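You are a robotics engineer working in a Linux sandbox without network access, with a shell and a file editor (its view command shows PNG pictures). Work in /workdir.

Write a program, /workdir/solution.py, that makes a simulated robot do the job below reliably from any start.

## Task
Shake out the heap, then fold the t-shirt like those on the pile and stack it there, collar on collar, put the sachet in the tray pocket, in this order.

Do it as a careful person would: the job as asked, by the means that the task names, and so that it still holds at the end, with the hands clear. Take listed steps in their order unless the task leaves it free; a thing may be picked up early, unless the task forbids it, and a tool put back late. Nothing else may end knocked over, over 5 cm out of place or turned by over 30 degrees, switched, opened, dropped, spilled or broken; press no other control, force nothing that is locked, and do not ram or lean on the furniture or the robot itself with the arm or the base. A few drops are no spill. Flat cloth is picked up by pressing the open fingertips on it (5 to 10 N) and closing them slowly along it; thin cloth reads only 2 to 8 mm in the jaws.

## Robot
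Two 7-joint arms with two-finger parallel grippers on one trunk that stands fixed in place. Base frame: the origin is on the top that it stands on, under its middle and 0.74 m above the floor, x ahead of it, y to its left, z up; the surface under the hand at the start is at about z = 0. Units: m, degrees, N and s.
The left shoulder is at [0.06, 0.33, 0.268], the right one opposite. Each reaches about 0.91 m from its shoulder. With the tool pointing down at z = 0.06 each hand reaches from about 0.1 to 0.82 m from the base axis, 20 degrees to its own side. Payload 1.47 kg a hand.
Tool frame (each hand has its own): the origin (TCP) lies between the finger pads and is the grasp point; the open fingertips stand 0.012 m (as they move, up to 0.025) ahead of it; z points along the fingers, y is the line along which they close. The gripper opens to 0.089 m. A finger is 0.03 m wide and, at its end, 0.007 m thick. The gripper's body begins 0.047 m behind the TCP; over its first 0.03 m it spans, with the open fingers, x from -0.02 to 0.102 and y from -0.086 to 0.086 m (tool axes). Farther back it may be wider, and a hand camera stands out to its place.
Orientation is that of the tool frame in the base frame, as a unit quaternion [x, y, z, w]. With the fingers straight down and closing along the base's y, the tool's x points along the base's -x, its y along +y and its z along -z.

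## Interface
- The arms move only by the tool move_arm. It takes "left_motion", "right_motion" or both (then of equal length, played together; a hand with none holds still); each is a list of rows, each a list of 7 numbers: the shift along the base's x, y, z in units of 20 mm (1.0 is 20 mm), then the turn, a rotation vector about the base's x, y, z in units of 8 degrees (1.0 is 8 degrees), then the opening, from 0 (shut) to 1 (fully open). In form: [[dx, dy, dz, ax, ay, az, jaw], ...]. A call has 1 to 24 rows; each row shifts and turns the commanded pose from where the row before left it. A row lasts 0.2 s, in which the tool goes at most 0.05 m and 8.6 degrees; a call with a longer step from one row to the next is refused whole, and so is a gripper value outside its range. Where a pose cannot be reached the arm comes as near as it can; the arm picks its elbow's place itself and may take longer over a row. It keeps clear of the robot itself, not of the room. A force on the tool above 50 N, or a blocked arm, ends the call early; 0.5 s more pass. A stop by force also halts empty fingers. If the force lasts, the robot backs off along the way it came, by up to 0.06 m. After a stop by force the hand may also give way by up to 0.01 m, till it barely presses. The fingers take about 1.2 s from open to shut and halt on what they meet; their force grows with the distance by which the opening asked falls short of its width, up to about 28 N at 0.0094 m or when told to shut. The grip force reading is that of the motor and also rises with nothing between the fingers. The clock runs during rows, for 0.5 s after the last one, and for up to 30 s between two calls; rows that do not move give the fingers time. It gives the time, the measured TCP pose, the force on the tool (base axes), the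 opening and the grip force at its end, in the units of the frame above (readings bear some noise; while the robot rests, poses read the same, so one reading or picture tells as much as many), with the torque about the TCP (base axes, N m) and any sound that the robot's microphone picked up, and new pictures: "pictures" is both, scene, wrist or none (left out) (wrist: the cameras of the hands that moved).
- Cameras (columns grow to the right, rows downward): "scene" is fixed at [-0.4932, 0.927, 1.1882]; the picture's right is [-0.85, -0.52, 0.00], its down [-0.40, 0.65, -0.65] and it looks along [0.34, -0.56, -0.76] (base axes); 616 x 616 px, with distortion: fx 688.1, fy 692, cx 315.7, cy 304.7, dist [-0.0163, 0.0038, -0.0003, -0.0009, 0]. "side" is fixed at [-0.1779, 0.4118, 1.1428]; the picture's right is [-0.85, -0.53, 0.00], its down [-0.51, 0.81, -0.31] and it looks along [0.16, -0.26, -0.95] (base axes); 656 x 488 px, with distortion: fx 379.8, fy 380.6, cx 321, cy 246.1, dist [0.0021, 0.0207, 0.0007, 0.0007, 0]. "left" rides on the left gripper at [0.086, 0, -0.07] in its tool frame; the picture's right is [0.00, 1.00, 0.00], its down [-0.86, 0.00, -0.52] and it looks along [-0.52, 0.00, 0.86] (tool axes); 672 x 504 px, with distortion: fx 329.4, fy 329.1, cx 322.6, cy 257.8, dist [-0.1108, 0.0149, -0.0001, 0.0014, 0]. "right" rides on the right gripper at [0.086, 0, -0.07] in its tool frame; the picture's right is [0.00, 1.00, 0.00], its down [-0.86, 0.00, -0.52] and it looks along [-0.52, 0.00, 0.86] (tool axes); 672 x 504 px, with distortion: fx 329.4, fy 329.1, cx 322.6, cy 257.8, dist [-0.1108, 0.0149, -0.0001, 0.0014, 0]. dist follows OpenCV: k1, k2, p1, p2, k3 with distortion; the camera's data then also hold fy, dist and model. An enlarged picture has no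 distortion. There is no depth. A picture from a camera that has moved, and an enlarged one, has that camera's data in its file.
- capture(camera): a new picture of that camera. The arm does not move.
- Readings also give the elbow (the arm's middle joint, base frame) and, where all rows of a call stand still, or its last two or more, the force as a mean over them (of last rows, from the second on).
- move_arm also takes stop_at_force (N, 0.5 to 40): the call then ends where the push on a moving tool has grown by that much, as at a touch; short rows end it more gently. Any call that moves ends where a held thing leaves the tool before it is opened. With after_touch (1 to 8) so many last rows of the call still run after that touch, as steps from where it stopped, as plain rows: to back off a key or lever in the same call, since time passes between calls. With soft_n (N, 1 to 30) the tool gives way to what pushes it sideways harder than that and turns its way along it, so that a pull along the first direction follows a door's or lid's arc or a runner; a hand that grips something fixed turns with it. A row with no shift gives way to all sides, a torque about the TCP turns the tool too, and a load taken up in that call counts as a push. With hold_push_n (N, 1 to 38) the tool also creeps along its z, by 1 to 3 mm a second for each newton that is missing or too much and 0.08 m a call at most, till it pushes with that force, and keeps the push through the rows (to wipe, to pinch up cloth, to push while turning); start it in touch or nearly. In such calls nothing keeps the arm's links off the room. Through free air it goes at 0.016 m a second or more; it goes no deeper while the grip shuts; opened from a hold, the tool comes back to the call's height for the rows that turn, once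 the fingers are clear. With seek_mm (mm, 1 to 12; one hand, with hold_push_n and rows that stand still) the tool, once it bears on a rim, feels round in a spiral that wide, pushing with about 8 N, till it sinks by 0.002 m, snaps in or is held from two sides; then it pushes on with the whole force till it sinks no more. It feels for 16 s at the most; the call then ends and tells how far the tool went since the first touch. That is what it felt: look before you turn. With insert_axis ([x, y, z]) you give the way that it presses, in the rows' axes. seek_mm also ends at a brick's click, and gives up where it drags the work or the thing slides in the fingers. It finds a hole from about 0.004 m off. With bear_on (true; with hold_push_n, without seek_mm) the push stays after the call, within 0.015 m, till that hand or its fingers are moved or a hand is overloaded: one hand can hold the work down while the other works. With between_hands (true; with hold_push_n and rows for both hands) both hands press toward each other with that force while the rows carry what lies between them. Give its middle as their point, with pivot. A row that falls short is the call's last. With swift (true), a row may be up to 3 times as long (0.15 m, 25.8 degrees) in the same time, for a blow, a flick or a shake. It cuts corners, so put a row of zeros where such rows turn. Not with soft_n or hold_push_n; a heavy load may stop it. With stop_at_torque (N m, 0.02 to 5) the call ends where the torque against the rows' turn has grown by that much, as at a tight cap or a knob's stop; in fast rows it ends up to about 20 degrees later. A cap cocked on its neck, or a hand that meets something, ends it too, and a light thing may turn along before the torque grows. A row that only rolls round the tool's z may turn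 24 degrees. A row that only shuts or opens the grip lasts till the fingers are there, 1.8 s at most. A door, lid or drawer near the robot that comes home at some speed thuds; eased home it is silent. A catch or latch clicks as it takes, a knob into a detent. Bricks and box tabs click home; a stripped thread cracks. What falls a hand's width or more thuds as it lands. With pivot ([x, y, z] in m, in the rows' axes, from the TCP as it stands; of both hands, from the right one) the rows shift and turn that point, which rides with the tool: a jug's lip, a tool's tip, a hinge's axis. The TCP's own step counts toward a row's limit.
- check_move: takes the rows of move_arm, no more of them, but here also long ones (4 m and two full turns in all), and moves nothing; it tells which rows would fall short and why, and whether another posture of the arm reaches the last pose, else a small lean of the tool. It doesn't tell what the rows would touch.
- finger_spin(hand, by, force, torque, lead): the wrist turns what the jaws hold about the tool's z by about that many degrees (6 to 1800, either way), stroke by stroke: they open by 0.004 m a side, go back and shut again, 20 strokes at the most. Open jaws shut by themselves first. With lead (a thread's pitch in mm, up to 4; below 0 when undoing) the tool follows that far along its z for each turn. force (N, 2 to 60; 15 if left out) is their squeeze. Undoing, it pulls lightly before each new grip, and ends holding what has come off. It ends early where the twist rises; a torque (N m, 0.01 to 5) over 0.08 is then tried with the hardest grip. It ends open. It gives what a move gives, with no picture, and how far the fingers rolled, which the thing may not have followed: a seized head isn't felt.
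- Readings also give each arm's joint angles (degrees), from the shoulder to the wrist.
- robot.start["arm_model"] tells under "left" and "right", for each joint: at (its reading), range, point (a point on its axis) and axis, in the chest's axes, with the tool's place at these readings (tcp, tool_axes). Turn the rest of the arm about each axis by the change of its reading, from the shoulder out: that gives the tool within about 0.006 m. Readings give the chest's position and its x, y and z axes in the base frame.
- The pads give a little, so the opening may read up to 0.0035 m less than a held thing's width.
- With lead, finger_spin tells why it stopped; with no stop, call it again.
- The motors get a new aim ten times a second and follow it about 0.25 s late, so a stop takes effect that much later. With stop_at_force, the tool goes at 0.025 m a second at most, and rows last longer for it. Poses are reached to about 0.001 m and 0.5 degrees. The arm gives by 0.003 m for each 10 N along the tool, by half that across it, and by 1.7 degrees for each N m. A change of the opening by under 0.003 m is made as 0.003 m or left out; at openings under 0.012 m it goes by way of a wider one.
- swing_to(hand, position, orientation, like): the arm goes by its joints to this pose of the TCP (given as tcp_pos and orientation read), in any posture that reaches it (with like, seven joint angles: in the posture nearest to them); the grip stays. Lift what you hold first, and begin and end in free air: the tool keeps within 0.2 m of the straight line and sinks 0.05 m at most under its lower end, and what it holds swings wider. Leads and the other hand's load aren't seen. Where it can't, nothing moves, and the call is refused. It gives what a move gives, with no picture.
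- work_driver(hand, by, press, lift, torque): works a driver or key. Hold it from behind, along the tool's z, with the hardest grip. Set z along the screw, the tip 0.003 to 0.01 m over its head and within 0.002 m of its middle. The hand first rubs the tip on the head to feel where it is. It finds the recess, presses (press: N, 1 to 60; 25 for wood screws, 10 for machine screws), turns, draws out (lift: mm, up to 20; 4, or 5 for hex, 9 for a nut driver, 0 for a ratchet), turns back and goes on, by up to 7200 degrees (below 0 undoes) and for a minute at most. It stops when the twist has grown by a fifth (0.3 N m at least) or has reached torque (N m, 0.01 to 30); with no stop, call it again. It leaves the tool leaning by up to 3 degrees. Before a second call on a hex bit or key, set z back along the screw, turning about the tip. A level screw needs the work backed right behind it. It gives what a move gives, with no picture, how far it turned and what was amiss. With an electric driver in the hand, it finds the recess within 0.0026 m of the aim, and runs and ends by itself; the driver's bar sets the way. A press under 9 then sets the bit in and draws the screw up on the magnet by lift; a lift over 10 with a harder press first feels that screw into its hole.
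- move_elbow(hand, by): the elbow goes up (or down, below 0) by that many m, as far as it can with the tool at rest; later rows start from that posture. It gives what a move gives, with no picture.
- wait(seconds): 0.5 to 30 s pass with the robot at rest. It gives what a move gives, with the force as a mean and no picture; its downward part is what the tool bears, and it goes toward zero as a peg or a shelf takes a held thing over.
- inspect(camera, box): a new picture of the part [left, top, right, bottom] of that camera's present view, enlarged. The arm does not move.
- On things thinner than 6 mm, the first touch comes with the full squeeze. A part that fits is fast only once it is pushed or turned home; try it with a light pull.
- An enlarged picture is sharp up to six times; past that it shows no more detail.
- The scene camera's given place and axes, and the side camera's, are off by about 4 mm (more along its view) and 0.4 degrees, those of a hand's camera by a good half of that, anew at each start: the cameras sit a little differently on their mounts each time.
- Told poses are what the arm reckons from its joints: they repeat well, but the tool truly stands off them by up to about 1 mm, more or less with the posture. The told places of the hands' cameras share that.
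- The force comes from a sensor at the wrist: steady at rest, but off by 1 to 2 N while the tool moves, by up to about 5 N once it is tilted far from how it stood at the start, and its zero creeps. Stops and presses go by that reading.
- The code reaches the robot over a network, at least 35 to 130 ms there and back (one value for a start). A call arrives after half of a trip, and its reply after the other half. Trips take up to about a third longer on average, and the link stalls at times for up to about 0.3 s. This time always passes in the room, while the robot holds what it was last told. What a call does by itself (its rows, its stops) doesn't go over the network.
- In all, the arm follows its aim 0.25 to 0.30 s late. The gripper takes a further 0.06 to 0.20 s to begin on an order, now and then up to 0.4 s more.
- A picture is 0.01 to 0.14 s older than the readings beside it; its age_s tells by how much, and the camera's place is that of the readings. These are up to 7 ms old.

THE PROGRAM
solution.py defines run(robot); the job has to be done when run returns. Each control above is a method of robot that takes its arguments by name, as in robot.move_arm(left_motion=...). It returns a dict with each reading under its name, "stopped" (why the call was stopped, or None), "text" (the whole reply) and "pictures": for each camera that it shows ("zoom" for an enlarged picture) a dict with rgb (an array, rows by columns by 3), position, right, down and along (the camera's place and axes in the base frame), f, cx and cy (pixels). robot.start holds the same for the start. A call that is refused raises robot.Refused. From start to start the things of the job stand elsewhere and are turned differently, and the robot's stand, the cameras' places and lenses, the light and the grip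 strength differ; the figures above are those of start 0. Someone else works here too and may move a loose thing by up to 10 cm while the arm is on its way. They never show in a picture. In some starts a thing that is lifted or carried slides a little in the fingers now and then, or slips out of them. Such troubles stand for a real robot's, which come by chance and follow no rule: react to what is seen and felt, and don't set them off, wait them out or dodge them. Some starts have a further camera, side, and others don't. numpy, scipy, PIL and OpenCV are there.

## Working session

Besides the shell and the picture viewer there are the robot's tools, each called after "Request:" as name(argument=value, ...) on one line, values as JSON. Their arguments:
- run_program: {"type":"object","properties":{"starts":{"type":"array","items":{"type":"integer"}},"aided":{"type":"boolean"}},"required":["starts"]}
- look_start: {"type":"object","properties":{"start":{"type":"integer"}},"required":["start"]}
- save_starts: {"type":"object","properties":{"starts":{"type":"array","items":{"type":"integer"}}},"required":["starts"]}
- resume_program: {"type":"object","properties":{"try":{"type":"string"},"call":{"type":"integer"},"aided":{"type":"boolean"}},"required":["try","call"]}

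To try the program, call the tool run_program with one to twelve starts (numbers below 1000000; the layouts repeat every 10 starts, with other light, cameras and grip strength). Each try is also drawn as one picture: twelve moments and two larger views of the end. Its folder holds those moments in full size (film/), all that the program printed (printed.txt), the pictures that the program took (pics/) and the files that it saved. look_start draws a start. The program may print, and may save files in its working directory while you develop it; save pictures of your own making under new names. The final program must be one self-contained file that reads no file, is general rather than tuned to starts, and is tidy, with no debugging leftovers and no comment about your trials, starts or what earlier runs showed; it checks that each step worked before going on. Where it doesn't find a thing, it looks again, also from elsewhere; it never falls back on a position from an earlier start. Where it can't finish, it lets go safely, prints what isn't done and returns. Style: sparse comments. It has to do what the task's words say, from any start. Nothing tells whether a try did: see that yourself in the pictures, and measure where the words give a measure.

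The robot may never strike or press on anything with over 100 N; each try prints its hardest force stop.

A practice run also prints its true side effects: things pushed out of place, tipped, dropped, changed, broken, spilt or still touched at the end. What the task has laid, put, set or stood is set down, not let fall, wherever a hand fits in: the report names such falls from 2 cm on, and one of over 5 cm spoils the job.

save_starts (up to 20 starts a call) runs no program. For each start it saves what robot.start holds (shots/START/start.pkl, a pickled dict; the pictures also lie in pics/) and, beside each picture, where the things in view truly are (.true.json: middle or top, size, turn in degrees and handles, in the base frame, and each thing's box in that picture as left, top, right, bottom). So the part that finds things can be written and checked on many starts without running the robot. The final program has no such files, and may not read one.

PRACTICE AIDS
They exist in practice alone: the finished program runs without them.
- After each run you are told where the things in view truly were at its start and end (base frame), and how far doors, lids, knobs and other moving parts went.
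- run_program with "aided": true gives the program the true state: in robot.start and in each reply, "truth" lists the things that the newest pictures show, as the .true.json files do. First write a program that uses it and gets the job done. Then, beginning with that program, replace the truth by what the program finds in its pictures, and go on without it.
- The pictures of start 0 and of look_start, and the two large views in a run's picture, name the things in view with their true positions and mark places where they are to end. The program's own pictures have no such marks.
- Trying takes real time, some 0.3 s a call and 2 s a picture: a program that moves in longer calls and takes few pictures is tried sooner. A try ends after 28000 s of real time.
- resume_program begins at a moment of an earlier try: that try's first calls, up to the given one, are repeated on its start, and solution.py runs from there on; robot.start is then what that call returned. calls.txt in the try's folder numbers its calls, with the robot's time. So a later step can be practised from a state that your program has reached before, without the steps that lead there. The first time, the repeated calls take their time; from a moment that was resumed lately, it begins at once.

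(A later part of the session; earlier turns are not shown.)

```bash
cd /workdir; cat dev/parts/c_job.py
```

```text
# ---------------------------------------------------------------- the job

MIDDLE = 0.03
CLEARING = np.array([0.42, MIDDLE])
INSET = 0.045
PILE_VIEWS = [(0.17, 0.55), (0.35, 0.65), (0.2, 0.75), (0.42, 0.42)]
TABLE_VIEWS = [(0.14, -0.12), (0.42, MIDDLE), (0.42, -0.22), (0.14, 0.14), (0.42, 0.35), (0.2, 0.6), (0.42, 0.7)]
MISHAPS = (Failed, ValueError, IndexError)  # the last two: a shape in a picture could not be measured


def nearer_hand(at):
    return 'left' if at[1] > 0 else 'right'


def beyond(pocket, at):
    """How far places lie outside the pocket's walls; below 0 within their outer faces."""
    return (abs(pocket.frame.local(at) - [INSET, 0]) - [INSET, pocket.length / 2]).max(-1)


def corners(at, turn, length, width):
    return Frame(at, turn)(np.array([1, 1, -1, -1]) * length / 2, np.array([1, -1, 1, -1]) * width / 2)


def finger_room(sachet, pocket):
    """The hand's turns from the sachet's axis at which both fingers come down on the sachet's side of the pocket's walls."""
    tips = {across: beyond(pocket, corners(sachet.at, sachet.turn + across, 0.03, OPEN + 0.014)) for across in (90, 270, 0, 180)}
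    if beyond(pocket, sachet.at) > 0:
        return [across for across in tips if tips[across].min() > 0.004]
    return [across for across in tips if tips[across].max() < -0.009]


class Job:
    def __init__(self, robot):
        self.arms = Arms(robot)
        self.pile = None
        self.shaken = self.may_stroke = False
        self.lays, self.neighbour = 0, -1

    def overview(self):
        self.arms.place({hand: self.arms.viewpoint([0.34, MIDDLE + 0.13 * side, 0], 0.52) for hand, side in SIDE.items()})
        return [self.arms.picture(hand) for hand in SIDE]

    def see_shirt(self, z=0.004, over=None):
        """Plan and mask of the loose shirt, seen by both hands or from over a place, else from the table's sides."""
        for at in (over, (0.3, -0.25), (0.36, 0.4)):
            pics = [self.arms.look(nearer_hand(at), [*at, 0], 0.5)] if at else self.overview()
            plan = Plan(pics, Frame((0, 0)), (0.07, 0.76), (-0.5, 0.66), z)
            mask = plan.garment((abs(self.pile.frame.local(plan.xy)) > 0.16).any(-1))
            if mask is not None:
                return plan, mask
        raise Failed('the t-shirt is not in sight')

    def see_pile(self, near):
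        for _ in range(3):
            pics = [self.arms.look('left', [*near, 0.04], 0.38, 180, 8)]
            pile = find_folded(pics, near, 0.04, 0)
            if pile is None:
                return None
            near, off = pile.frame.origin, np.linalg.norm(pile.frame.origin - near)
            if off < 0.04:
                break
        pics.append(self.arms.look('left', [*near, 0.04], 0.36, 180, 35))
        z = level(pics, pile.frame, (0.09, 0.07), np.arange(0.01, 0.13, 0.002))
        pile = find_folded(pics[:1], near, z - 0.006, 0) or pile
        show('pile', pile.plan, pile.mask, [pile.frame(0)], [(pile.frame(-0.1), pile.frame(0.1))], vars(pile))  #dbg
        pile.z = z + 0.006
        return pile if pile.fill > 0.85 else None

    def find_pile(self):
        for near in ([self.pile.frame.origin] if self.pile else []) + PILE_VIEWS:
            pile = self.see_pile(np.array(near))
            if pile:
                self.pile = pile
                return
        raise Failed('no pile of folded shirts is in sight')

    def survey(self):
        pics = self.overview()
        self.arms.wall = min(find_wall(pics), 0.72)
        self.arms.gains = {hand: white_balance(pic) for hand, pic in zip(SIDE, pics)}
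        log('wall', self.arms.wall, self.arms.gains)  #dbg
        self.find_pile()

    def floor(self, at, margin=0.0):
        """The height of what lies at a place, or within the margin of it."""
        if self.pile is None:
            return 0.0
        a, b = self.pile.frame.local(at[:2])
        if abs(a) < self.pile.length / 2 + margin and abs(b) < self.pile.width / 2 + margin:
            return self.pile.z
        return 0.008 if -0.21 - margin < a < 0.14 + margin and abs(b) < 0.125 + margin else 0.0

    def carry(self, hand, to, yaw=None, pitch=0.0):
        """Takes a held thing round the arm's base to above a place, low over what lies between."""
        arms = self.arms
        here = arms.position(hand)
        first, last = arms.polar(hand, here), arms.polar(hand, to, yaw)
        if yaw is None:
            last[2] = first[2]
        path = []
        for share in np.linspace(0, 1, 2 + int(np.linalg.norm(to - here[:2]) / 0.04)):
            bearing, distance, twist = first + share * (last - first)
            at = arms.chains[hand].points[0, :2] + distance * unit(bearing)
            path.append(([*at, max(self.floor(at, 0.09) + 0.052, here[2] * (1 - share))], tool(bearing + twist, pitch)))
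        arms.go({hand: path}, speed=0.2)

    def set_down(self, hand, floor):
        """Lowers what the hand holds until it rests on something; gives the hand's height over the floor."""
        arms = self.arms
        x, y, z = arms.position(hand)
        arms.go({hand: [([x, y, min(z, floor + 0.052)],)]}, speed=0.1)
        arms.go({hand: [([x, y, floor + 0.015],)]}, speed=0.012, stop_at_force=2.5)
        return arms.position(hand)[2] - floor

    def let_go(self):
        """Sets down what is held, in the clear middle of the table, and lifts the hands."""
        arms = self.arms
        try:
            arms.call('wait', seconds=1)
            held = [hand for hand in SIDE if arms.holds(hand)]
            if len(held) == 2:
                arms.go({hand: [([*arms.position(hand)[:2], 0.045],)] for hand in held})
            elif held:
                self.open_up([OTHER[held[0]]])
                arms.park(OTHER[held[0]])
                self.carry(held[0], CLEARING)
                self.set_down(held[0], 0)
        except Failed as failure:
            print('Letting go where the hands are:', failure)
        for _ in range(2):
            with suppress(Failed):
                return self.open_up(SIDE)

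    def open_up(self, hands):
        arms = self.arms
        arms.go({hand: [(None, None, max(arms.jaw[hand], arms.width(hand) + 0.02))] for hand in hands})
        arms.rise(hands, max(self.floor(arms.position(hand), 0.15) for hand in hands))

    # ------------------------------------------------------------ shaking out

    def lift_and_shake(self, yaws):
        """Hangs the gripped shirt between the hands, shakes it, and gives the hands' distance when it is taut."""
        arms = self.arms
        left, right = arms.position('left')[:2], arms.position('right')[:2]
        span, turn = np.linalg.norm(left - right), wrap(heading(left - right), 90)
        paths = {hand: [] for hand in SIDE}
        for hand, side in SIDE.items():
            bearing, _, twist = arms.polar(hand, arms.position(hand))
            for share, height in ((0.1, 0.1), (0.4, 0.22), (0.7, 0.3), (0.9, 0.37), (1, 0.5)):
                middle = (1 - share) * (left + right) / 2 + share * np.array([0.26, MIDDLE])
                at = middle + side * span / 2 * unit(turn + share * (90 - turn))
                paths[hand].append(([*at, height], tool((1 - share) * (bearing + twist) + share * yaws[hand])))
        arms.go(paths)
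        arms.check_hold(SIDE)

        def stretch():
            pull = 3 if all(map(arms.grips_hard, SIDE)) else 2
            log('pull', pull)  #dbg
            self.sweep(yaws, 0.62, [(0.26, 0.5)], speed=0.05, stop_at_force=pull)
            return arms.position('left')[1] - arms.position('right')[1] - 0.004 * pull

        self.sweep(yaws, stretch() - 0.028, [(0.26, 0.5)])
        arms.play({hand: [[0, 0, dz, 0, 0, 0, 0] for dz in (-0.09, 0.09) * 2] for hand in SIDE}, swift=True)
        self.shaken = True
        return stretch()

    def sweep(self, yaws, span, path, **options):
        """Moves both hands side by side through places (x, z)."""
        self.arms.go({hand: [([x, MIDDLE + side * span / 2, z], tool(yaws[hand])) for x, z in path]
                      for hand, side in SIDE.items()}, **options)
        self.arms.check_hold(SIDE)

    def pairs_of_ends(self, plan, mask, hem):
        """Ends of the shirt for the left and the right hand, the best pair first."""
        if plan.area(mask) < 0.05:
            x, y = plan.xy[mask].mean(0)
            plan, mask = self.see_shirt(0.012, (min(x, 0.36), max(y - 0.03, -0.28)))
            self.dbg = plan, mask  #dbg
            tabs = sorted(find_tabs(plan, mask), key=lambda tab: -tab.size)[:3]
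            return sorted(permutations(tabs, 2), key=lambda pair: (not all(tab.size for tab in pair), pair[1].at[1] - pair[0].at[1]))
        self.dbg = plan, mask  #dbg
        tabs = find_tabs(plan, mask)
        if hem:
            # Laid by one side, the shirt comes down with its hem where both hands reach it.
            sign = max(hem.corners, key=lambda sign: hem.frame(*hem.corners[sign]) @ [-0.5, 1])
            corner = SimpleNamespace(at=hem.frame(*hem.corners[sign] - [0.008, sign * 0.008]), out=hem.frame.turn + sign * 45)
            others = sorted((tab for tab in tabs if hem.frame.local(tab.at)[0] < -0.06),
                            key=lambda tab: (not tab.size, abs(np.linalg.norm(tab.at - corner.at) - 1.7 * self.pile.width)))
        else:
            # What trailed last hung lowest and is a true corner; it is paired with each of the held ends in turn.
            corner = min(tabs, key=lambda tab: tab.at[0] + 0.05 * (not tab.size))
            others = sorted(tabs, key=lambda tab: -tab.at @ [1, self.neighbour])
            self.neighbour *= -1
        return [pair for other in others if other is not corner
                for pair in sorted(permutations((corner, other)), key=lambda pair: pair[1].at[1] - pair[0].at[1])]

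    def spread_by_ends(self, pairs, skip):
        """Spreads the shirt from two of its ends; tells whether there are two that the hands can take."""
        arms, choices = self.arms, []
        for left, right in pairs:
            yaw = wrap(right.out + 90, 180, 180)
            grips = {'right': (right.at, right.out + 180, max(yaw, 190) if right.at[1] < -0.3 else yaw),
                     'left': (left.at, left.out + 180, wrap(left.out + 90, 200, 180))}
            if np.linalg.norm(left.at - right.at) > 0.15 and left.at[1] > right.at[1] - 0.1 and arms.can_pinch(grips):
                choices.append(grips)
        if len(choices) <= skip:
            return False
        show('ends', *self.dbg, [t.at for pair in pairs for t in pair], [(at - 0.019 * unit(o), at + 0.019 * unit(o)) for at, o, _ in choices[skip].values()], choices[skip])  #dbg
        arms.pinch(choices[skip], 0.038, keep=0)
        yaws, end = {'left': 180, 'right': 180}, arms.wall - 0.145
        span = self.lift_and_shake(yaws)
        log('span', span)  #dbg
        self.sweep(yaws, span, [(end - 0.435, 0.47), (end - 0.395, 0.41), (end - 0.285, 0.29), (end - 0.035, 0.055), (end, 0.036)])
        self.open_up(SIDE)
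        return True

    def spread_by_hem(self, hem):
        """Lifts the shirt by its hem and lays it on its chest, so fast that the sleeves have no time to droop under it.

        Tells whether the hands can take the hem that way round.
        """
        # Laid by its sleeves, a shirt on its back may hide the print under its shoulders.
        on_back = hem.face_up or abs(hem.frame.turn) > 150
        arms, turn = self.arms, wrap(hem.frame.turn + 180 * on_back)
        grips, yaws = {}, {}
        for hand, side in SIDE.items():
            sign = -side if on_back else side
            at = hem.frame(*hem.corners[sign] - [0.012, sign * 0.018])
            twist = OUTSIDE[hand] + turn - arms.polar(hand, at)[0]
            yaws[hand] = OUTSIDE[hand if 12 < twist < 348 else OTHER[hand]]
            grips[hand] = at, hem.frame.turn + 180, yaws[hand] + turn
        log('hem grips', grips, arms.can_pinch(grips))  #dbg
        if abs(turn) > 105 or not arms.can_pinch(grips):
            return False
        arms.pinch(grips, keep=0)
        span, end = self.lift_and_shake(yaws), arms.wall - 0.137
        log('span', span)  #dbg
        self.sweep(yaws, span, [(0.15, 0.47)])
        path = [(0.24, 0.39), (0.325, 0.305), (end - 0.165, 0.22), (end - 0.105, 0.14), (end - 0.055, 0.065)]
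        self.sweep(yaws, span, path, speed=0.745, swift=True)
        self.sweep(yaws, span, [(end, 0.036)])
        arms.release({hand: [0.042, 0, -0.004] for hand in SIDE}, 0.012)
        # Only when lifted straight from its back do the sleeves curl so that they land on top, where a stroke turns them out.
        self.may_stroke = hem.face_up and abs(turn) < 45
        return True

    def drag_out(self, plan, mask):
        """Draws the shirt out by one end, toward the middle of the table."""
        arms = self.arms
        ends = [(tab, hand) for tab in find_tabs(plan, mask) for hand in SIDE if 0.24 < arms.polar(hand, tab.at)[1] < 0.68]
        if not ends:
            raise Failed('the t-shirt is out of reach')
        tab, hand = min(ends, key=lambda end: arms.polar(end[1], end[0].at)[1] - 50 * end[0].size)
        log('drag out', hand, tab.at)  #dbg
        arms.park(OTHER[hand])
        arms.pinch({hand: (tab.at, tab.out + 180, wrap(tab.out + 90, arms.polar(hand, tab.at)[0] + 180, 180))}, 0.038, keep=0)
        self.carry(hand, CLEARING)
        arms.go({hand: [([0.34, MIDDLE, 0.25],), ([0.25, MIDDLE, 0.47],), ([0.27, MIDDLE, 0.3],), ([0.54, MIDDLE, 0.045],)]})
        self.open_up([hand])

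    def lies_spread(self, plan, mask, turn):
        """The shirt's outline, if it lies at full length and width, hem away from the robot, where the hands can fold it."""
        shirt = centred(plan, mask, square_up(plan.xy[mask], turn, 0.58, 0.95))
        sides = np.array([shirt.side(shirt.hem - np.arange(0.03, 0.21, 0.01), sign) for sign in (1, -1)]) / self.pile.width
        shirt.sleeves = {sign: sleeve_end(shirt, sign)[1] / self.pile.width for sign in (1, -1)}
        slope = max(shirt.end(sign * 0.12, -1) - shirt.neck for sign in (1, -1))
        x, y = shirt.frame(shirt.hem)
        log('flat', dict(turn=shirt.frame.turn, mid=shirt.frame(shirt.hem), length=shirt.hem - shirt.neck, lo=sides.min(1), hi=sides.max(1), slope=slope, sleeves=list(shirt.sleeves.values()), narrowest=sides.mean(0).min(), area=plan.area(mask)))  #dbg
        flat = shirt.hem - shirt.neck > 1.81 * self.pile.length and abs(sides - BODY).max() < 0.14 and sides.mean(0).min() > 0.96 * BODY
        shortest = min(shirt.sleeves.values())
        shoulders = slope < 0.06 if self.may_stroke or shortest > 0.93 * SLEEVE else slope < 0.049 and shortest > 0.74 * SLEEVE
        placed = 0.05 < self.arms.wall - x < 0.13 and abs(y - MIDDLE) < 0.045 and abs(wrap(shirt.frame.turn)) < 9
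        return shirt if flat and shoulders and placed else None

    def smooth(self, shirt, sign):
        """Holds the shirt down with one hand while the other strokes a sleeve outward."""
        arms, frame, jaw = self.arms, shirt.frame, 0.025
< truncated lines 280-346 >
... #dbg
        edge = shirt.side(np.linspace(shirt.hem - 0.02, shirt.neck + 0.07, 8), sign)
        show('side', shirt.plan, shirt.mask, [], [(frame(-0.25, sign * half), frame(0.25, sign * half))], edge - half)  #dbg
        if abs(edge - half).max() > 0.025:
            raise Failed('a side fold is not straight')
        return shirt

    def fold_across(self, strip):
        """Turns the collar half over the hem half."""
        arms = self.arms
        strip = outline(strip.plan, strip.mask, square_up(strip.plan.xy[strip.mask], strip.frame.turn, 0.15, 0.95))
        frame, inner = strip.frame, strip.neck + 0.057
        offset = self.pile.width / 2 - 0.024
        log('across', frame.turn, frame(strip.hem), frame(strip.neck))  #dbg
        arms.pinch({hand: (frame(inner - 0.0275, side * offset), frame.turn, OUTSIDE[hand] + frame.turn)
                    for hand, side in SIDE.items()}, 0.055)
        end = inner + 2 * self.pile.length - 0.096
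        paths = {}
        for hand, side in SIDE.items():
            start = frame.local(arms.position(hand)[:2])[0]
            paths[hand] = [([*frame((start + end + (start - end) * np.cos(t)) / 2, side * offset),
                             0.028 + 0.12 * np.sin(t) + 0.035 * t / np.pi], tool(OUTSIDE[hand] + frame.turn, 0, side * 10 * t / np.pi))
                           for t in np.linspace(0, np.pi, 9)[1:]]
        arms.go(paths, speed=0.15)
        arms.check_hold(SIDE)
        log('wads', [arms.width(hand) for hand in paths])  #dbg
        arms.release({hand: [*0.05 * unit(frame.turn), -0.005] for hand in SIDE}, 0.017, 0.03)
        return self.see_packet(frame(strip.hem - 0.1), frame.turn)

    def see_packet(self, near, turn):
        """The folded shirt on the table, if it is like those on the pile."""
        pics = self.overview() if near[1] < 0.25 else [self.arms.look('left', [min(near[0], 0.48), near[1], 0.015], 0.36, 180, 8)]
        packet, pile = find_folded(pics, near, 0.022, turn), self.pile
        if packet: show('packet', packet.plan, packet.mask, [packet.frame(0)], [(packet.frame(-0.1), packet.frame(0.1))], vars(packet))  #dbg
        if not (packet and -0.015 < packet.width - pile.width < 0.029 and abs(packet.length - pile.length) < 0.02
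                and packet.fill > 0.88 and packet.out < 0.012 and (packet.motif is None or abs(packet.motif[1]) < 0.021)):
            raise Failed('the folded t-shirt is not neat')
        return packet

    # ------------------------------------------------------------ stacking

    def bring_to_pile(self, packet):
        """Slides the folded shirt over the table until it lies in line before the pile, and takes it by its fold."""
        arms = self.arms
        for _ in range(6):
            arms.park('right')
            self.find_pile()
            frame, near, turn = self.pile.frame, packet.frame.origin, packet.frame.turn
            a, b = frame.local(near)
            try:
                if abs(a - 0.3) < 0.03 and abs(b) < 0.015 and abs(turn - frame.turn) < 5:
                    return arms.pinch({'left': (packet.frame(0.0105 - packet.length / 2), turn, turn + 270)}, keep=0.3, floor=0.002)
                press = -np.sign(b) * (packet.width / 2 - 0.025)
                stops = [frame(0.3, press - 0.26)] * bool(b < -0.3) + [frame(0.3, press)]
                near = near + arms.slide('left', packet.frame(0, press), turn + 270, stops, frame.turn + 270)
            except Failed as failure:
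                print('Bringing the t-shirt to the pile again:', failure)
                self.open_up(['left'])
            packet = self.see_packet(near, frame.turn)
        raise Failed('the folded t-shirt does not slide to the pile')

    def stack(self):
        """Draws the folded shirt up onto the pile, high enough not to push the pile along."""
        arms, pile = self.arms, self.pile
        front = pile.length / 2
        steps = [(front + 0.05, 0.065), (front, 0.1), (front - 0.06, 0.115), (front - 0.11, 0.115),
                 (0.073 - front, 0.1), (0.043 - front, 0.075), (0.028 - front, 0.055), (0.023 - front, 0.042)]
        with suppress(Failed):
            arms.go({'left': [([*pile.frame(a, 0.003), pile.z + z], tool(pile.frame.turn + 270)) for a, z in steps]}, speed=0.12)
        self.open_up(['left'])
        top = self.see_pile(pile.frame.origin)
        log('stacked', top and (pile.frame.local(top.frame.origin), top.frame.turn - pile.frame.turn, top.z))  #dbg
        cv2.imwrite('d99_oblique.jpg', np.asarray(arms.look('left', [*pile.frame.origin, 0.06], 0.28, 180, 50)['rgb'])[40:400, 150:510, ::-1])  #dbg
        if not (top and tops(top, pile)):
            self.take_back()
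            raise Failed('the t-shirt does not lie square on the pile')
        self.pile = top

    def take_back(self):
        """Lifts a badly stacked shirt off the pile."""
        arms, frame = self.arms, self.pile.frame
        plan = Plan([arms.look('left', [*frame(0.15), 0.02], 0.42, 180, 8)], frame, (-0.15, 0.45), (-0.06, 0.06), 0.03)
        at = frame(max(plan.a[(plan.score(cloth) > 0).mean(1) > 0.5], default=0.1) - 0.1)
        top = self.floor(at, 0.04) + 0.04
        arms.place({'left': ([*at, top + 0.08], tool(frame.turn + 180))})
        arms.go({'left': [([*at, top + 0.04], None, 0.045)]})
        arms.go({'left': [([*at, 0.02],)]}, speed=0.025, stop_at_force=3)
        floor = arms.position('left')[2] - 0.022
        arms.rise(['left'], floor)
        arms.pinch({'left': (at, frame.turn + 90, frame.turn + 180)}, keep=0, floor=floor)
        arms.go({'left': [([*at, 0.3],), ([*frame(0.33), 0.25],)]}, speed=0.12)

    def put_shirt(self):
        for _ in range(4):
            shirt = self.shake_out()
            try:
                for sign in (-1, 1):
                    shirt = self.fold_side(shirt, sign)
                self.bring_to_pile(self.fold_across(shirt))
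                return self.stack()
            except MISHAPS as failure:
                print('Folding again:', failure)
                log('FAILED', failure)  #dbg
                self.let_go()
        raise Failed('the t-shirt could not be folded and stacked')

    # ------------------------------------------------------------ the sachet

    def see_pocket(self):
        """The pocket, with the place in it nearest to its middle that the left arm reaches well, and a picture from above."""
        for _ in range(2):
            frame = self.pile.frame
            pic = self.arms.look('left', [*frame(-self.pile.length / 2 - 0.05, 0.02), 0], 0.36, frame.turn)
            pocket = find_pocket(pic, self.pile, 0.026)
            if pocket: show('pocket', pocket.plan, pocket.mask, [pocket.frame(0), pocket.frame(INSET)], [], vars(pocket))  #dbg
            if pocket and pocket.length > 0.1 and pocket.depth > 0.05:
                places = pocket.frame(INSET, np.arange(0, max(pocket.length / 2 - 0.065, 0.001), 0.01))
                place = next((at for at in places if self.arms.polar('left', at)[1] > 0.26), places[-1])
                pocket.place = Frame(place, pocket.frame.turn)
                return pocket, pic
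            self.find_pile()
        raise Failed('the tray pocket is not in sight')

    def see_sachet(self, near):
        for at in near + TABLE_VIEWS:
            with suppress(Failed):
                sachet = self.spot_sachet(self.arms.look(nearer_hand(at), [*at, 0], 0.42, 180, 25 if at[0] < 0.25 else 0))
                if sachet:
                    return sachet
        raise Failed('the sachet is not in sight')

    def spot_sachet(self, pic):
        for floor in (self.pile.z, 0.008, 0.0):
            sachet = find_sachet(pic, floor + 0.012)
            if sachet and (self.floor(sachet.at) == floor or floor == 0):
                show('sachet', sachet.plan, sachet.mask, [sachet.at], [(sachet.at, sachet.at + 0.035 * unit(sachet.turn))], vars(sachet))  #dbg
                return sachet
        return None

    @staticmethod
    def grip_pose(sachet, across, pitch, back=0.0):
        """The pose whose fingertips flank the sachet just over its floor, or stand back from there along the fingers."""
        orientation = tool(sachet.turn + across, pitch)
        height = (0.009 if across % 180 else 0.013) + 0.015 * abs(np.sin(np.radians(pitch)))
        return [*sachet.at, sachet.z - 0.001] - orientation.apply([0, 0, height + back]), orientation

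    def reach_for(self, sachet, turns):
        """Brings a hand over the sachet: if it can, the left one, closing along its length as the pocket needs."""
        arms, hand = self.arms, nearer_hand(sachet.at + [0, 0.05])
        ways = [(h, across, pitch) for h in (hand, OTHER[hand]) for pitch in (0, 12, -12, -24) for across in turns]
        for hand, across, pitch in ways:
            poses = [self.grip_pose(sachet, across, pitch, back) for back in (0.1, 0)]
            body = poses[1][0] + poses[1][1].apply([[x, side * y, -0.047] for x, y in ((0.1, 0.03), (-0.02, 0.07)) for side in (1, -1)])
            free = 15 < arms.polar(hand, sachet.at, sachet.turn + across)[2] < 345 and all(self.floor(at) < sachet.z for at in body)
            if free and all(arms.reaches(hand, *pose) for pose in poses):
                try:
                    arms.park(OTHER[hand])
                    arms.place({hand: self.grip_pose(sachet, across, pitch, 0.14)})
                    if arms.can_go(hand, poses):
                        return hand, across, pitch
                except Failed:
                    continue
        raise Failed('the sachet is out of reach')

    def take(self, sachet, hand, across, pitch):
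        arms = self.arms
        log('take', hand, across, pitch)  #dbg
        for back in (0.1, 0.05, 0.05, 0.05):
            arms.go({hand: [self.grip_pose(sachet, across, pitch, back)]})
            seen = find_sachet(arms.picture(hand), sachet.z)
            log('hover', seen and vars(seen))  #dbg
            if not seen or np.linalg.norm(seen.at - sachet.at) > 0.04:
                raise Failed('the sachet has moved')
            seen.turn = wrap(seen.turn, sachet.turn, 180)
            sachet, off = seen, np.linalg.norm(seen.at - sachet.at) + 0.0005 * abs(seen.turn - sachet.turn)
            if back < 0.1 and off < 0.005:
                break
        arms.go({hand: [self.grip_pose(sachet, across, pitch, 0.032)]}, speed=0.1)
        if arms.go({hand: [self.grip_pose(sachet, across, pitch)]}, speed=0.025, stop_at_force=4):
            raise Failed('a finger came down on something')
        arms.go({hand: [(None, None, 0)]})
        log('grip', arms.width(hand))  #dbg
        arms.check_hold([hand])

    def push_off_wall(self, sachet, pocket):
        """Brushes the fingertips along the pocket, just over its walls, so that a sachet that leans on them lies down."""
        arms, frame = self.arms, pocket.frame
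        a, b = frame.local(sachet.at)
        a, way = min(a, INSET + 0.01), np.sign(b) * (1 if beyond(pocket, sachet.at) > 0.005 else -1)
        first, last = frame(a, b - 0.065 * way), frame(a, b + 0.02 * way)
        log('push off', a, b, way, beyond(pocket, sachet.at))  #dbg
        arms.place({'left': ([*first, 0.16], tool(frame.turn))})
        arms.go({'left': [(None, None, 0.012)]})
        arms.go({'left': [([*first, 0.08],)]})
        arms.go({'left': [([*first, 0.055],), ([*last, 0.055],)]}, speed=0.025, stop_at_force=2.5)
        arms.rise(['left'])

    def lay_in(self, pocket):
        """Takes the sachet in the left hand round the pile, low over the table, and sets it down in the pocket."""
        arms, place, pile = self.arms, pocket.place, self.pile
        if beyond(pocket, arms.position('left')[:2]) < 0:
            way = [arms.position('left')[:2]]
        else:
            self.carry('left', pile.frame(pile.length / 2 + 0.11, pile.width / 2 + 0.11), place.turn)
            way = [pile.frame(-pile.length / 2, pile.width / 2 + 0.11), pocket.frame(INSET, pocket.length / 2 + 0.04)]
        arms.go({'left': [([*at, 0.066], tool(place.turn)) for at in way + [place.origin]]}, speed=0.15)
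        arms.check_hold(['left'])
        seen = find_pocket(arms.picture('left'), pile, 0.026)
        if seen: show('pocket2', seen.plan, seen.mask, [seen.frame(0), pocket.frame(0)], [], [vars(seen), seen.frame.local(place.origin)])  #dbg
        if seen and seen.length > 0.8 * pocket.length and abs(seen.frame.local(place.origin)[0] - INSET) > 0.008:
            raise Failed('the tray has moved')
        height = self.set_down('left', 0.008)
        log('height', height)  #dbg
        if height > 0.034:
            raise Failed('the sachet does not sink into the pocket')

    def put_sachet(self):
        hand, laid, missed = None, False, False
        for _ in range(12):
            near = [self.arms.position(hand)[:2]] if hand else []
            try:
                pocket, pic = self.see_pocket()
                sachet = self.spot_sachet(pic) or self.see_sachet(near)
                inside = beyond(pocket, corners(sachet.at, sachet.turn, sachet.length, sachet.width)).max() < -0.005
                turns = finger_room(sachet, pocket)
                log('turns', turns, inside, laid)  #dbg
                if inside and (laid or not turns):
                    log('in pocket', pocket.frame.local(sachet.at), wrap(sachet.turn - pocket.frame.turn, 90, 180))  #dbg
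                    return
                if not turns or (missed and beyond(pocket, sachet.at) < 0.04 and sachet.z < self.pile.z):
                    missed = False
                    self.push_off_wall(sachet, pocket)
                    continue
                # One that has slipped into the pocket is lifted and set down there, in one attempt.
                laid, missed = inside, True
                hand, across, pitch = self.reach_for(sachet, turns)
                self.take(sachet, hand, across, pitch)
                missed = False
                if hand == 'left' and across % 180 and pitch == 0:
                    self.lay_in(pocket)
                    laid = True
                else:
                    self.carry(hand, CLEARING, pitch=pitch)
                    self.arms.check_hold([hand])
                    self.set_down(hand, 0)
                self.open_up([hand])
            except MISHAPS as failure:
                print('Taking the sachet again:', failure)
                log('FAILED', failure)  #dbg
                self.let_go()
        raise Failed('the sachet could not be put in the pocket')


def run(robot):
    job = Job(robot)
    steps = [('finding the pile', job.survey), ('folding and stacking the t-shirt', job.put_shirt),
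             ('putting the sachet in the pocket', job.put_sachet)]
    for k, (_, step) in enumerate(steps):
        try:
            step()
        except Exception as failure:
            job.let_go()
            print(f'Not done: {", ".join(name for name, _ in steps[k:])} ({failure}).')
            return
    print('Done.')
```

```bash
cd /workdir; sed -n 275,350p dev/parts/c_job.py; cat dev/parts/dbg.py
```

```text
        return shirt if flat and shoulders and placed else None

    def smooth(self, shirt, sign):
        """Holds the shirt down with one hand while the other strokes a sleeve outward."""
        arms, frame, jaw = self.arms, shirt.frame, 0.025
        wiper, holder = ('left', 'right') if sign > 0 else ('right', 'left')
        at = {wiper: frame(shirt.hem - 0.315, sign * 0.11), holder: frame(shirt.hem - 0.315, -sign * 0.08)}
        log('smooth', sign)  #dbg
        arms.place({hand: ([*at[hand] + [0, side * 0.02], 0.15], tool(frame.turn + 180)) for hand, side in SIDE.items()})
        arms.go({hand: [([*at[hand] + [0, side * 0.01], 0.08], None, jaw), ([*at[hand], 0.032],)] for hand, side in SIDE.items()})
        still, outward = [0] * 6 + [jaw], [*0.014 * unit(frame.turn + sign * 90), 0, 0, 0, 0, jaw]
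        arms.play({holder: [still] * 6}, hold_push_n=12, bear_on=True)
        with suppress(Slipped):
            arms.play({wiper: [still] * 10 + [outward] * 12}, hold_push_n=1.5)
        arms.rise(SIDE)

    def shake_out(self):
        failures = by_hem = 0
        while self.lays < 30:
            try:
                plan, mask = self.see_shirt()
                hem = find_hem(plan, mask, self.pile.width)
                show('spread', plan, mask, [hem.frame(*c) for c in hem.corners.values()] if hem else [], [], [plan.area(mask), hem and vars(hem)])  #dbg
                shirt = self.shaken and hem and not hem.face_up and abs(hem.frame.turn) < 25 and self.lies_spread(plan, mask, hem.frame.turn)
                curled = shirt and self.may_stroke and [sign for sign in (1, -1) if shirt.sleeves[sign] < 0.93 * SLEEVE]
                self.may_stroke = False
                if shirt and not curled:
                    return shirt
                self.lays += 1
                if shirt:
                    for sign in curled:
                        self.smooth(shirt, sign)
                elif hem and failures < 2 and by_hem < 4 and self.spread_by_hem(hem):
                    by_hem += 1
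                else:
                    by_hem = 0
                    if not self.spread_by_ends(self.pairs_of_ends(plan, mask, hem), failures % 4 // 2):
                        self.drag_out(plan, mask)
                failures = 0
            except MISHAPS as failure:
                print('Shaking out again:', failure)
                log('FAILED', failure)  #dbg
                failures += 1
                if failures > 7:
                    break
                self.let_go()
        raise Failed('the t-shirt could not be spread flat')

    # ------------------------------------------------------------ folding

    def fold_side(self, shirt, sign):
        """Turns one side and its sleeve over the back."""
        arms, frame, half = self.arms, shirt.frame, self.pile.width / 2 + 0.004
        far, near = ('left', 'right') if sign > 0 else ('right', 'left')
        cuff, tip = sleeve_end(shirt, sign)
        inner = {far: (shirt.hem - 0.025, shirt.side(shirt.hem - 0.025, sign) - 0.032),
                 near: (cuff, tip - 0.036)}
        inward = frame.turn - sign * 90
        log('side', sign, inner)  #dbg
        arms.pinch({hand: (frame(a, sign * (v + 0.0225)), inward, frame.turn) for hand, (a, v) in inner.items()}, swivel={far: 30})
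        paths = {}
        for hand, (a, v) in inner.items():
            start, end = sign * frame.local(arms.position(hand)[:2])[1], 2 * half + 0.01 - v
            paths[hand] = [([*frame(a, sign * (start + end + (start - end) * np.cos(t)) / 2),
                             0.028 + 0.75 * (v - half) * np.sin(t) + 0.017 * t / np.pi], tool(frame.turn))
                           for t in np.linspace(0, np.pi, 7)[1:]]
        arms.go(paths, speed=0.15)
        arms.check_hold(paths)
        log('wads', [arms.width(hand) for hand in paths])  #dbg
        arms.release({hand: [*0.045 * unit(inward), -0.005] for hand in paths}, 0.016)
        shirt = centred(*self.see_shirt(0.008), frame)
        frame = shirt.frame  #dbg
        edge = shirt.side(np.linspace(shirt.hem - 0.02, shirt.neck + 0.07, 8), sign)
        show('side', shirt.plan, shirt.mask, [], [(frame(-0.25, sign * half), frame(0.25, sign * half))], edge - half)  #dbg
        if abs(edge - half).max() > 0.025:
            raise Failed('a side fold is not straight')
import time, pickle, warnings
warnings.simplefilter('ignore')
np.set_printoptions(precision=3, suppress=True, linewidth=200)
COUNT = [0, 0]
BUDGET = [300]
def variant():
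    import fcntl
    with open('/workdir/dev/queue.lock', 'w') as lock:
        L = open('/workdir/dev/queue.txt').read().split()
        with open('/workdir/dev/queue.txt', 'w') as f: f.write(' '.join(L[1:]))
    print('variant', L[0]); log('variant', L[0]); return L[0]
def fmt(x):
    if isinstance(x, dict): return '{' + ', '.join(f'{k}: {fmt(v)}' for k, v in x.items() if k not in ('plan', 'mask', 'points', 'side', 'end')) + '}'
    if isinstance(x, (list, tuple)): return '[' + ', '.join(map(fmt, x)) + ']'
    if isinstance(x, (float, np.floating)): return f'{x:.3f}'
    if isinstance(x, Frame): return f'F({x.origin} {x.turn:.1f})'
    return str(x)
def log(*a, name='log.txt'):
    for n in {name, 'trace.txt'}:
        with open(n, 'a') as f: print(f'@{COUNT[0]}', *map(fmt, a), file=f)
def trace(name, k, r, dt):
    COUNT[0] += 1
    msg = f"{name} t={r.get('t')} real={dt:.1f}" + (f" STOP={r['stopped'][:110]}" if r.get('stopped') else '') + (r['text'][:150] if name == 'check_move' else '')
    for h in ('left', 'right'):
        if 'left_tcp_pos' in r and (h + '_motion' in k or k.get('hand') == h):
            msg += f"\n     {h[0]} {r[h+'_tcp_pos']} w={r[h+'_gripper_width']} g={r[h+'_grip_force']} F={r[h+'_ft_force']} q={[round(q) for q in r[h+'_joint angles']]}"
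    if r.get('sound'): msg += f" SOUND {r['sound']}"
    log(msg, name='trace.txt')
    if name == 'capture':
        for t in r.get('truth', []):
            if 'own_corners' in t: log('   TRUTH', {k: v for k, v in t.items() if k not in ('name', 'box')}, name='trace.txt')
def show(name, plan, mask=None, pts=(), lines=(), note=''):
    COUNT[1] += 1
    rgb = np.nanmean([np.where(s, r, np.nan) for r, s in plan.views], 0)
    im = np.ascontiguousarray(np.nan_to_num(np.moveaxis(rgb, 0, -1))[:, :, ::-1].clip(0, 255).astype(np.uint8))
    if mask is not None: cv2.drawContours(im, cv2.findContours(mask.astype(np.uint8), cv2.RETR_EXTERNAL, cv2.CHAIN_APPROX_NONE)[0], -1, (0, 255, 255), 1)
    px = lambda p: tuple(int(round(x)) for x in ((plan.frame.local(p) - [plan.a[0], plan.b[0]]) / plan.step)[::-1])
    for p in pts: cv2.circle(im, px(p), 4, (0, 0, 255), -1)
    for p, q in lines: cv2.line(im, px(p), px(q), (0, 255, 0), 1)
    if mask is not None and mask.any():
        i, j = np.nonzero(mask); m = 45
        im = im[max(i.min() - m, 0):i.max() + m, max(j.min() - m, 0):j.max() + m]
    cv2.imwrite(f'd{COUNT[1]:02d}_{name}.jpg', im[::-1, ::-1])
    log(f'd{COUNT[1]:02d}', name, note)
```

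```bash
cd /workdir; cat dev/parts/a_vision.py
```

```text
"""Shake out a t-shirt, fold it like those on the pile, stack it there, and put the sachet in the tray pocket."""
from contextlib import suppress
from itertools import permutations
from types import SimpleNamespace

import cv2
import numpy as np
from scipy import ndimage
from scipy.spatial.transform import Rotation as Rot

SIDE = {'left': 1, 'right': -1}
OTHER = {'left': 'right', 'right': 'left'}
OUTSIDE = {'left': 270, 'right': 90}
OPEN = 0.089
WOOD = np.array([1.265, 1.0, 0.625])
BODY, SLEEVE = 0.87, 1.36  # half the width of a spread t-shirt, in widths of a folded one


class Failed(Exception):
    """A step did not work."""


class Slipped(Failed):
    """A move was cut short because something left the fingers."""


def unit(degrees):
    return np.array([np.cos(np.radians(degrees)), np.sin(np.radians(degrees))])


def heading(vector):
    return float(np.degrees(np.arctan2(vector[1], vector[0])))


def wrap(degrees, about=0.0, period=360.0):
    return about + (degrees - about + period / 2) % period - period / 2


class Frame:
    """Axes on the table: a runs along the heading, b to its left."""

    def __init__(self, origin, turn=0.0):
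        self.origin, self.turn = np.array(origin, float), turn
        self.axes = np.array([unit(turn), unit(turn + 90)])

    def __call__(self, a, b=0.0):
        return self.origin + np.stack(np.broadcast_arrays(a, b), -1) @ self.axes

    def local(self, xy):
        return (np.asarray(xy) - self.origin) @ self.axes.T


# ---------------------------------------------------------------- pictures

def project(pic, points):
    d = points - np.array(pic['position'])
    depth = np.maximum(d @ pic['along'], 1e-3)
    x, y = d @ pic['right'] / depth, d @ pic['down'] / depth
    k1, k2, p1, p2, k3 = pic.get('dist', [0] * 5)
    r2 = np.minimum(x * x + y * y, 3)
    gain = 1 + k1 * r2 + k2 * r2 ** 2 + k3 * r2 ** 3
    u = x * gain + 2 * p1 * x * y + p2 * (r2 + 2 * x * x)
    v = y * gain + 2 * p2 * x * y + p1 * (r2 + 2 * y * y)
    return pic['f'] * u + pic['cx'], pic.get('fy', pic['f']) * v + pic['cy']


def unhidden(pic, u, v):
    """Which pixels of a hand's camera lie in the picture and clear of the fingers."""
    rows, columns = pic['rgb'].shape[:2]
    x, y = abs(u - pic['cx']) / pic['f'], (v - pic['cy']) / pic['f']
    inside = (u > 1) & (u < columns - 2) & (v > 1) & (v < rows - 2)
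    if pic.get('holding'):
        return inside & (y < -0.03)
    return inside & (y < 0.62) & ~((y > 0.14) & (x > 0.31) & (x < 0.4 + 1.05 * y))


def blue(r, g, b):
    return (g + b - 2 * r) / (g + b + 2 * r + 20)


def motif(r, g, b):
    return np.maximum(0.8 * g - np.maximum(r, b), np.minimum(0.24 * r - b, g - 0.5 * r)) / (g + 20)


def cloth(r, g, b):
    dark = np.minimum(blue(r, g, b) + 0.07, 0.6 - r / (np.percentile(r, 70) + 0.1))
    plain = np.minimum(np.maximum(blue(r, g, b) - 0.08, dark), 0.02 - purple(r, g, b))
    return np.maximum(plain, motif(r, g, b))


def purple(r, g, b):
    return np.minimum((r + b - 2 * g) / (r + b + 2 * g + 20) - 0.045, np.minimum(b - 0.78 * g, r - g) / (g + 20))


def pale(r, g, b):
    return (b - r) / (b + r + 20)


def bright(r, g, b):
    return np.log(r + g + b + 20)


class Plan:
    """Pictures laid onto a level plane at height z, on a grid in the given frame."""

    def __init__(self, pics, frame, a, b, z, step=0.001):
        self.frame, self.step = frame, step
        self.a, self.b = np.arange(*a, step), np.arange(*b, step)
        self.xy = frame(self.a[:, None], self.b[None, :])
        points = np.dstack([self.xy, np.full(self.xy.shape[:2], z)])
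        self.views = []
        for pic in pics:
            u, v = project(pic, points)
            image = cv2.GaussianBlur(np.asarray(pic['rgb'], np.float32), (0, 0), 0.7)
            rgb = cv2.remap(image, u.astype(np.float32), v.astype(np.float32), cv2.INTER_LINEAR)
            self.views.append((np.moveaxis(rgb, -1, 0), unhidden(pic, u, v)))

    def score(self, colour):
        """The least over the views, so that what stands above the plane is not smeared."""
        return np.fmin.reduce([np.where(seen, colour(*rgb), np.nan) for rgb, seen in self.views])

    def area(self, mask):
        return mask.sum() * self.step ** 2

    def blob(self, mask, core, least):
        """The patch of the mask that holds most of the core, without holes."""
        labels, count = ndimage.label(ndimage.binary_opening(mask, iterations=2))
        sizes = ndimage.sum(core, labels, range(1, count + 1)) * self.step ** 2
        if count == 0 or sizes.max() < least:
            return None
        patch = ndimage.binary_closing(labels == 1 + sizes.argmax(), iterations=3)
        return ndimage.binary_fill_holes(patch)

    def garment(self, where=True):
        mask = (self.score(cloth) > 0) & where
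        mask = ndimage.binary_closing(mask, iterations=3)
        return self.blob(mask, self.score(blue) > 0.15, 0.006)

    def at(self, mask, xy):
        index = (self.frame.local(xy) - [self.a[0], self.b[0]]) / self.step
        return ndimage.map_coordinates(mask.astype(np.float32), np.moveaxis(index, -1, 0), order=1)

    def opened(self, mask, radius):
        core = ndimage.distance_transform_edt(mask) * self.step > radius
        return ndimage.distance_transform_edt(~core) * self.step <= radius if core.any() else core


def limits(points, axis, step=0.004):
    """Per slice along the axis: its place, and the least and greatest of the other coordinate."""
    slices = np.floor(points[:, axis] / step).astype(int)
    index = np.unique(slices)
    other = points[:, 1 - axis]
    low, high = (np.array(f(other, slices - index[0] + 1, index - index[0] + 1)) for f in (ndimage.minimum, ndimage.maximum))
    return (index + 0.5) * step, low, high


def square_up(points, turn, first, last):
    """The frame on the middle line of a shape whose sides run along the turn, judged between two shares of its length."""
    frame = Frame(points.mean(0), turn)
    for _ in range(3):
        a, low, high = limits(frame.local(points), 0)
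        use = slice(int(first * len(a)), int(last * len(a)))
        slope, offset = np.polyfit(a[use], (low + high)[use] / 2, 1)
        frame = Frame(frame(0, offset), frame.turn + np.degrees(np.arctan(slope)))
    return frame


def collar(local, sign):
    """The middle between the two points of a collar that lies at that end (1 or -1) of the axis."""
    halves = [local[(0.015 < side * local[:, 1]) & (side * local[:, 1] < 0.075)] for side in (1, -1)]
    return np.mean([half[sign * half[:, 0] > (sign * half[:, 0]).max() - 0.003].mean(0) for half in halves], axis=0)


def box_turn(points, near):
    turn = cv2.minAreaRect((points * 1000).astype(np.float32))[2]
    return wrap(turn, near, 90)


def level(pics, frame, half, heights):
    """The height at which two views of a patch agree best."""
    def match(z):
        plan = Plan(pics, frame, (-half[0], half[0]), (-half[1], half[1]), z, 0.002)
        first, second = (np.array([bright(*rgb), blue(*rgb) * 3]) for rgb, _ in plan.views)
        first, second = (x - ndimage.gaussian_filter(x, (0, 4, 4)) for x in (first, second))
        both = plan.views[0][1] & plan.views[1][1]
        return (first * second)[:, both].sum() / np.sqrt((first[:, both] ** 2).sum() * (second[:, both] ** 2).sum() + 1e-9)
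    return float(max(heights, key=match))


def white_balance(pic):
    """The gains that take a camera's colour cast off the wooden table."""
    (rgb, seen), = Plan([pic], Frame((0, 0)), (0.25, 0.62), (-0.3, 0.3), 0, 0.004).views
    table = np.median(rgb[:, seen], axis=1)
    return np.clip(WOOD * table[1] / table, 0.8, 1.25)


def find_wall(pics):
    plan = Plan(pics, Frame((0, 0)), (0.55, 0.8), (-0.2, 0.3), 0, 0.002)
    profile = np.median(np.nan_to_num(plan.score(bright)), axis=1)
    dip = np.minimum(profile[:-16], profile[16:]) - profile[8:-8]
    return plan.a[8 + dip.argmax()] if dip.max() > 0.12 else np.inf


def find_folded(pics, near, z, turn):
    """Middle, axis and size of the folded garment near a place; the axis is the one nearest to the turn."""
    plan = Plan(pics, Frame(near), (-0.26, 0.26), (-0.26, 0.26), z)
    mask = plan.garment()
    if mask is None:
        return None
    points = plan.xy[mask]
    frame = square_up(points, box_turn(points, turn), 0.15, 0.75)
    local = frame.local(points)
    a, low, high = limits(local, 0)
    b, back, front = limits(local, 1)
    sides = slice(int(0.15 * len(a)), int(0.75 * len(a)))
    width = np.median((high - low)[sides])
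    rear, tips = np.median(back[abs(b) < 0.35 * width]), front.max()
    printed = frame.local(plan.xy[mask & (plan.score(motif) > 0)])
    return SimpleNamespace(
        frame=Frame(frame((rear + tips) / 2), frame.turn), width=width, length=tips - rear, z=z,
        fill=plan.area(mask) / (width * (tips - rear)),
        out=max(high.max() - width / 2, -low.min() - width / 2, rear - back.min()),
        motif=printed.mean(0) - [(rear + tips) / 2, 0] if len(printed) > 300 else None, plan=plan, mask=mask)


def tops(top, pile):
    """Whether the pile has grown by a shirt that keeps to its edges and lies the same way round."""
    edges = abs(pile.frame.local(top.frame.origin)) + abs(np.array([top.length - pile.length, top.width - pile.width])) / 2
    alike = pile.motif is None or (top.motif is not None and np.linalg.norm(top.frame(*top.motif) - pile.frame(*pile.motif)) < 0.035)
    return top.z > pile.z + 0.006 and edges.max() < 0.022 and top.out < 0.02 and alike


def find_tabs(plan, mask):
    """The ends of a crumpled garment, each as a place to grip and its outward direction; blunt ones have no size."""
    body = plan.opened(mask, min(0.055, 0.85 * plan.step * ndimage.distance_transform_edt(mask).max()))
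    reach = ndimage.distance_transform_edt(~body) * plan.step
    labels, count = ndimage.label(mask & (reach > 0.004))

    def tab(part, size):
        middle = plan.xy[part].mean(0)
        out = heading(middle - plan.xy[mask & (np.linalg.norm(plan.xy - middle, axis=2) < 0.08)].mean(0))
        frame = Frame(middle, out)
        return SimpleNamespace(at=frame(np.percentile(frame.local(plan.xy[part])[:, 0], 90) - 0.001), out=out, size=size)

    parts = [labels == k for k in range(1, count + 1)]
    tips = [part & (reach > reach[part].max() - 0.03) for part in parts if plan.area(part) > 0.00025]
    tabs = [tab(tip, plan.area(tip)) for tip in tips]
    for direction in (45, -45, 90, -90, 180):
        along = np.where(mask, plan.xy @ unit(direction), -1)
        near = np.linalg.norm(plan.xy - plan.xy[along == along.max()][0], axis=2) < 0.03
        blunt = tab(near & (along > along.max() - 0.008), 0)
        if all(np.linalg.norm(blunt.at - other.at) > 0.07 for other in tabs):
            tabs.append(blunt)
    return tabs


def hem_weights(turn, size, step, half):
    """What cloth counts for, cell by cell round the middle of a hem: well along its rim, badly outside a t-shirt's shape."""
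    cells = np.arange(-half, half + 1) * step
    a, b = np.moveaxis(Frame((0, 0), turn).local(np.dstack(np.meshgrid(cells, cells, indexing='ij'))), -1, 0) / size
    depth = np.minimum(-a, BODY - abs(b))
    within = (a < 0.03) & (abs(b) - 0.03 < np.interp(-a, [1.33, 1.34, 1.83, 2.47], [BODY, 1.08, SLEEVE, 0.28], right=-1))
    rim = (depth > 0) & (depth < 0.22) & (a > -1)
    weights = within + 0.9 * rim * (size / step) ** 2 / rim.sum()
    weights[(depth < -0.02) & (depth > -0.17) & (a > -1)] = -1.5
    return (weights * (step / size) ** 2 / 0.9).astype(np.float32)


def find_hem(plan, mask, size):
    """The hem of a shirt that folds to this width: its frame (a points out of the cloth), corners and side up."""
    step, half = 5 * plan.step, 92
    coarse = np.pad(ndimage.uniform_filter(mask.astype(np.float32), 5)[2::5, 2::5], half)
    points, printed = plan.xy[mask], plan.xy[mask & (plan.score(motif) > 0)]
    face_up, area, fits = len(printed) * plan.step ** 2 > 0.0003, plan.area(mask) / size ** 2, []
    for turn in range(-180, 180, 4):
        # The far edge is the one that was held, and a shirt held by its hem comes down in full.
        if area > (3.6 if abs(turn) < 35 else 2.2):
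            scores = cv2.matchTemplate(coarse, hem_weights(turn, size, step, half), cv2.TM_CCORR)
            frame = Frame(plan.xy[2::5, 2::5][np.unravel_index(scores.argmax(), scores.shape)], turn)
            if not face_up or abs(frame.local(printed.mean(0))[1]) < 0.4 * size:
                fits.append((scores.max() - area / 0.9, frame))
    score, frame = max(fits, key=lambda fit: fit[0], default=(0, None))
    if score < 0.68:
        return None
    local = frame.local(points)
    local = local[local[:, 0] > -0.4 * size]
    corners = {sign: local[(local @ [1, sign]).argmax()] for sign in (1, -1)}
    return SimpleNamespace(frame=frame, corners=corners, face_up=face_up, score=score)


def find_sachet(pic, z):
    """Middle, long axis and size of the sachet's top, taken to be at height z."""
    centre = np.array(pic['position']) + np.array(pic['along']) * (z - pic['position'][2]) / pic['along'][2]
    reach = 0.9 * (pic['position'][2] - z)
    plan = Plan([pic], Frame(centre[:2]), (-reach, reach), (-reach, reach), z)
    score = plan.score(purple)
    mask = plan.blob(score > 0, score > 0.035, 0.0006)
    if mask is None:
        return None
    points = plan.xy[mask]
    frame = Frame(points.mean(0), box_turn(points, 0))
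    low, high = np.percentile(frame.local(points), [1, 99], axis=0)
    size = high - low
    return SimpleNamespace(at=frame(*(low + high) / 2), turn=frame.turn + 90 * (size[1] > size[0]), z=z,
                           length=size.max(), width=size.min(), plan=plan, mask=mask)


def find_pocket(pic, pile, z):
    """The walled pocket behind the pile, with its frame on the outside of the rear wall; b runs along it."""
    frame, half = pile.frame, pile.width / 2 + 0.06
    for _ in range(2):
        plan = Plan([pic], frame, (-pile.length / 2 - 0.16, -pile.length / 2 + 0.03), (-half, half), z)
        score = plan.score(pale)
        if not (score < 0).any():
            return None
        wood, tray = np.percentile(score[score < 0], [15, 90])
        score = np.where(plan.score(cloth) > 0, np.nan, score)
        mask = plan.blob(score > (wood + tray) / 2, score > tray - 0.02, 0.001)
        if mask is None:
            return None
        local = frame.local(plan.xy[mask])
        b, back, front = limits(local, 1)
        middle = slice(len(b) // 6, -len(b) // 6)
        slope, rear = np.polyfit(b[middle], back[middle], 1)
        a, low, high = limits(local, 0)
        walls = (a > rear + 0.004) & (a < rear + 0.018)
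        if not walls.any():
            return None
        side, length = np.median((low + high)[walls]) / 2, np.median((high - low)[walls])
        frame = Frame(frame(0, side), frame.turn - np.degrees(np.arctan(slope)))
    return SimpleNamespace(frame=Frame(frame(rear), frame.turn), length=length, plan=plan, mask=mask,
                           depth=np.median((front - back)[middle]))


def outline(plan, mask, frame):
    """The edges of a laid garment in a frame: side(a, sign) and end(b, sign), with its extent."""
    local = frame.local(plan.xy[mask])
    a, right, left = limits(local, 0)
    b, back, front = limits(local, 1)
    return SimpleNamespace(
        frame=frame, points=local, plan=plan, mask=mask, hem=np.median(front[abs(b) < 0.07]), neck=back[abs(b) < 0.08].min(),
        side=lambda at, sign: sign * np.interp(at, a, left if sign > 0 else right),
        end=lambda at, sign: np.interp(at, b, front if sign > 0 else back))


def centred(plan, mask, frame):
    """The outline of a shirt in the frame through its collar and the place where the given frame meets its waist."""
    for _ in range(2):
        body = outline(plan, mask, frame)
        waist, neck = frame(body.hem - 0.05), frame(*collar(body.points, -1))
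        frame = Frame((waist + neck) / 2, heading(waist - neck))
    return outline(plan, mask, frame)


def sleeve_end(shirt, sign):
    """Where along the shirt the end of a sleeve lies, and how far out it reaches."""
    upper = shirt.points[shirt.points[:, 0] < shirt.hem - 0.2] * [1, sign]
    tip = np.percentile(upper[:, 1], 99.9)
    return upper[upper[:, 1] > tip - 0.025, 0].mean(), tip
```

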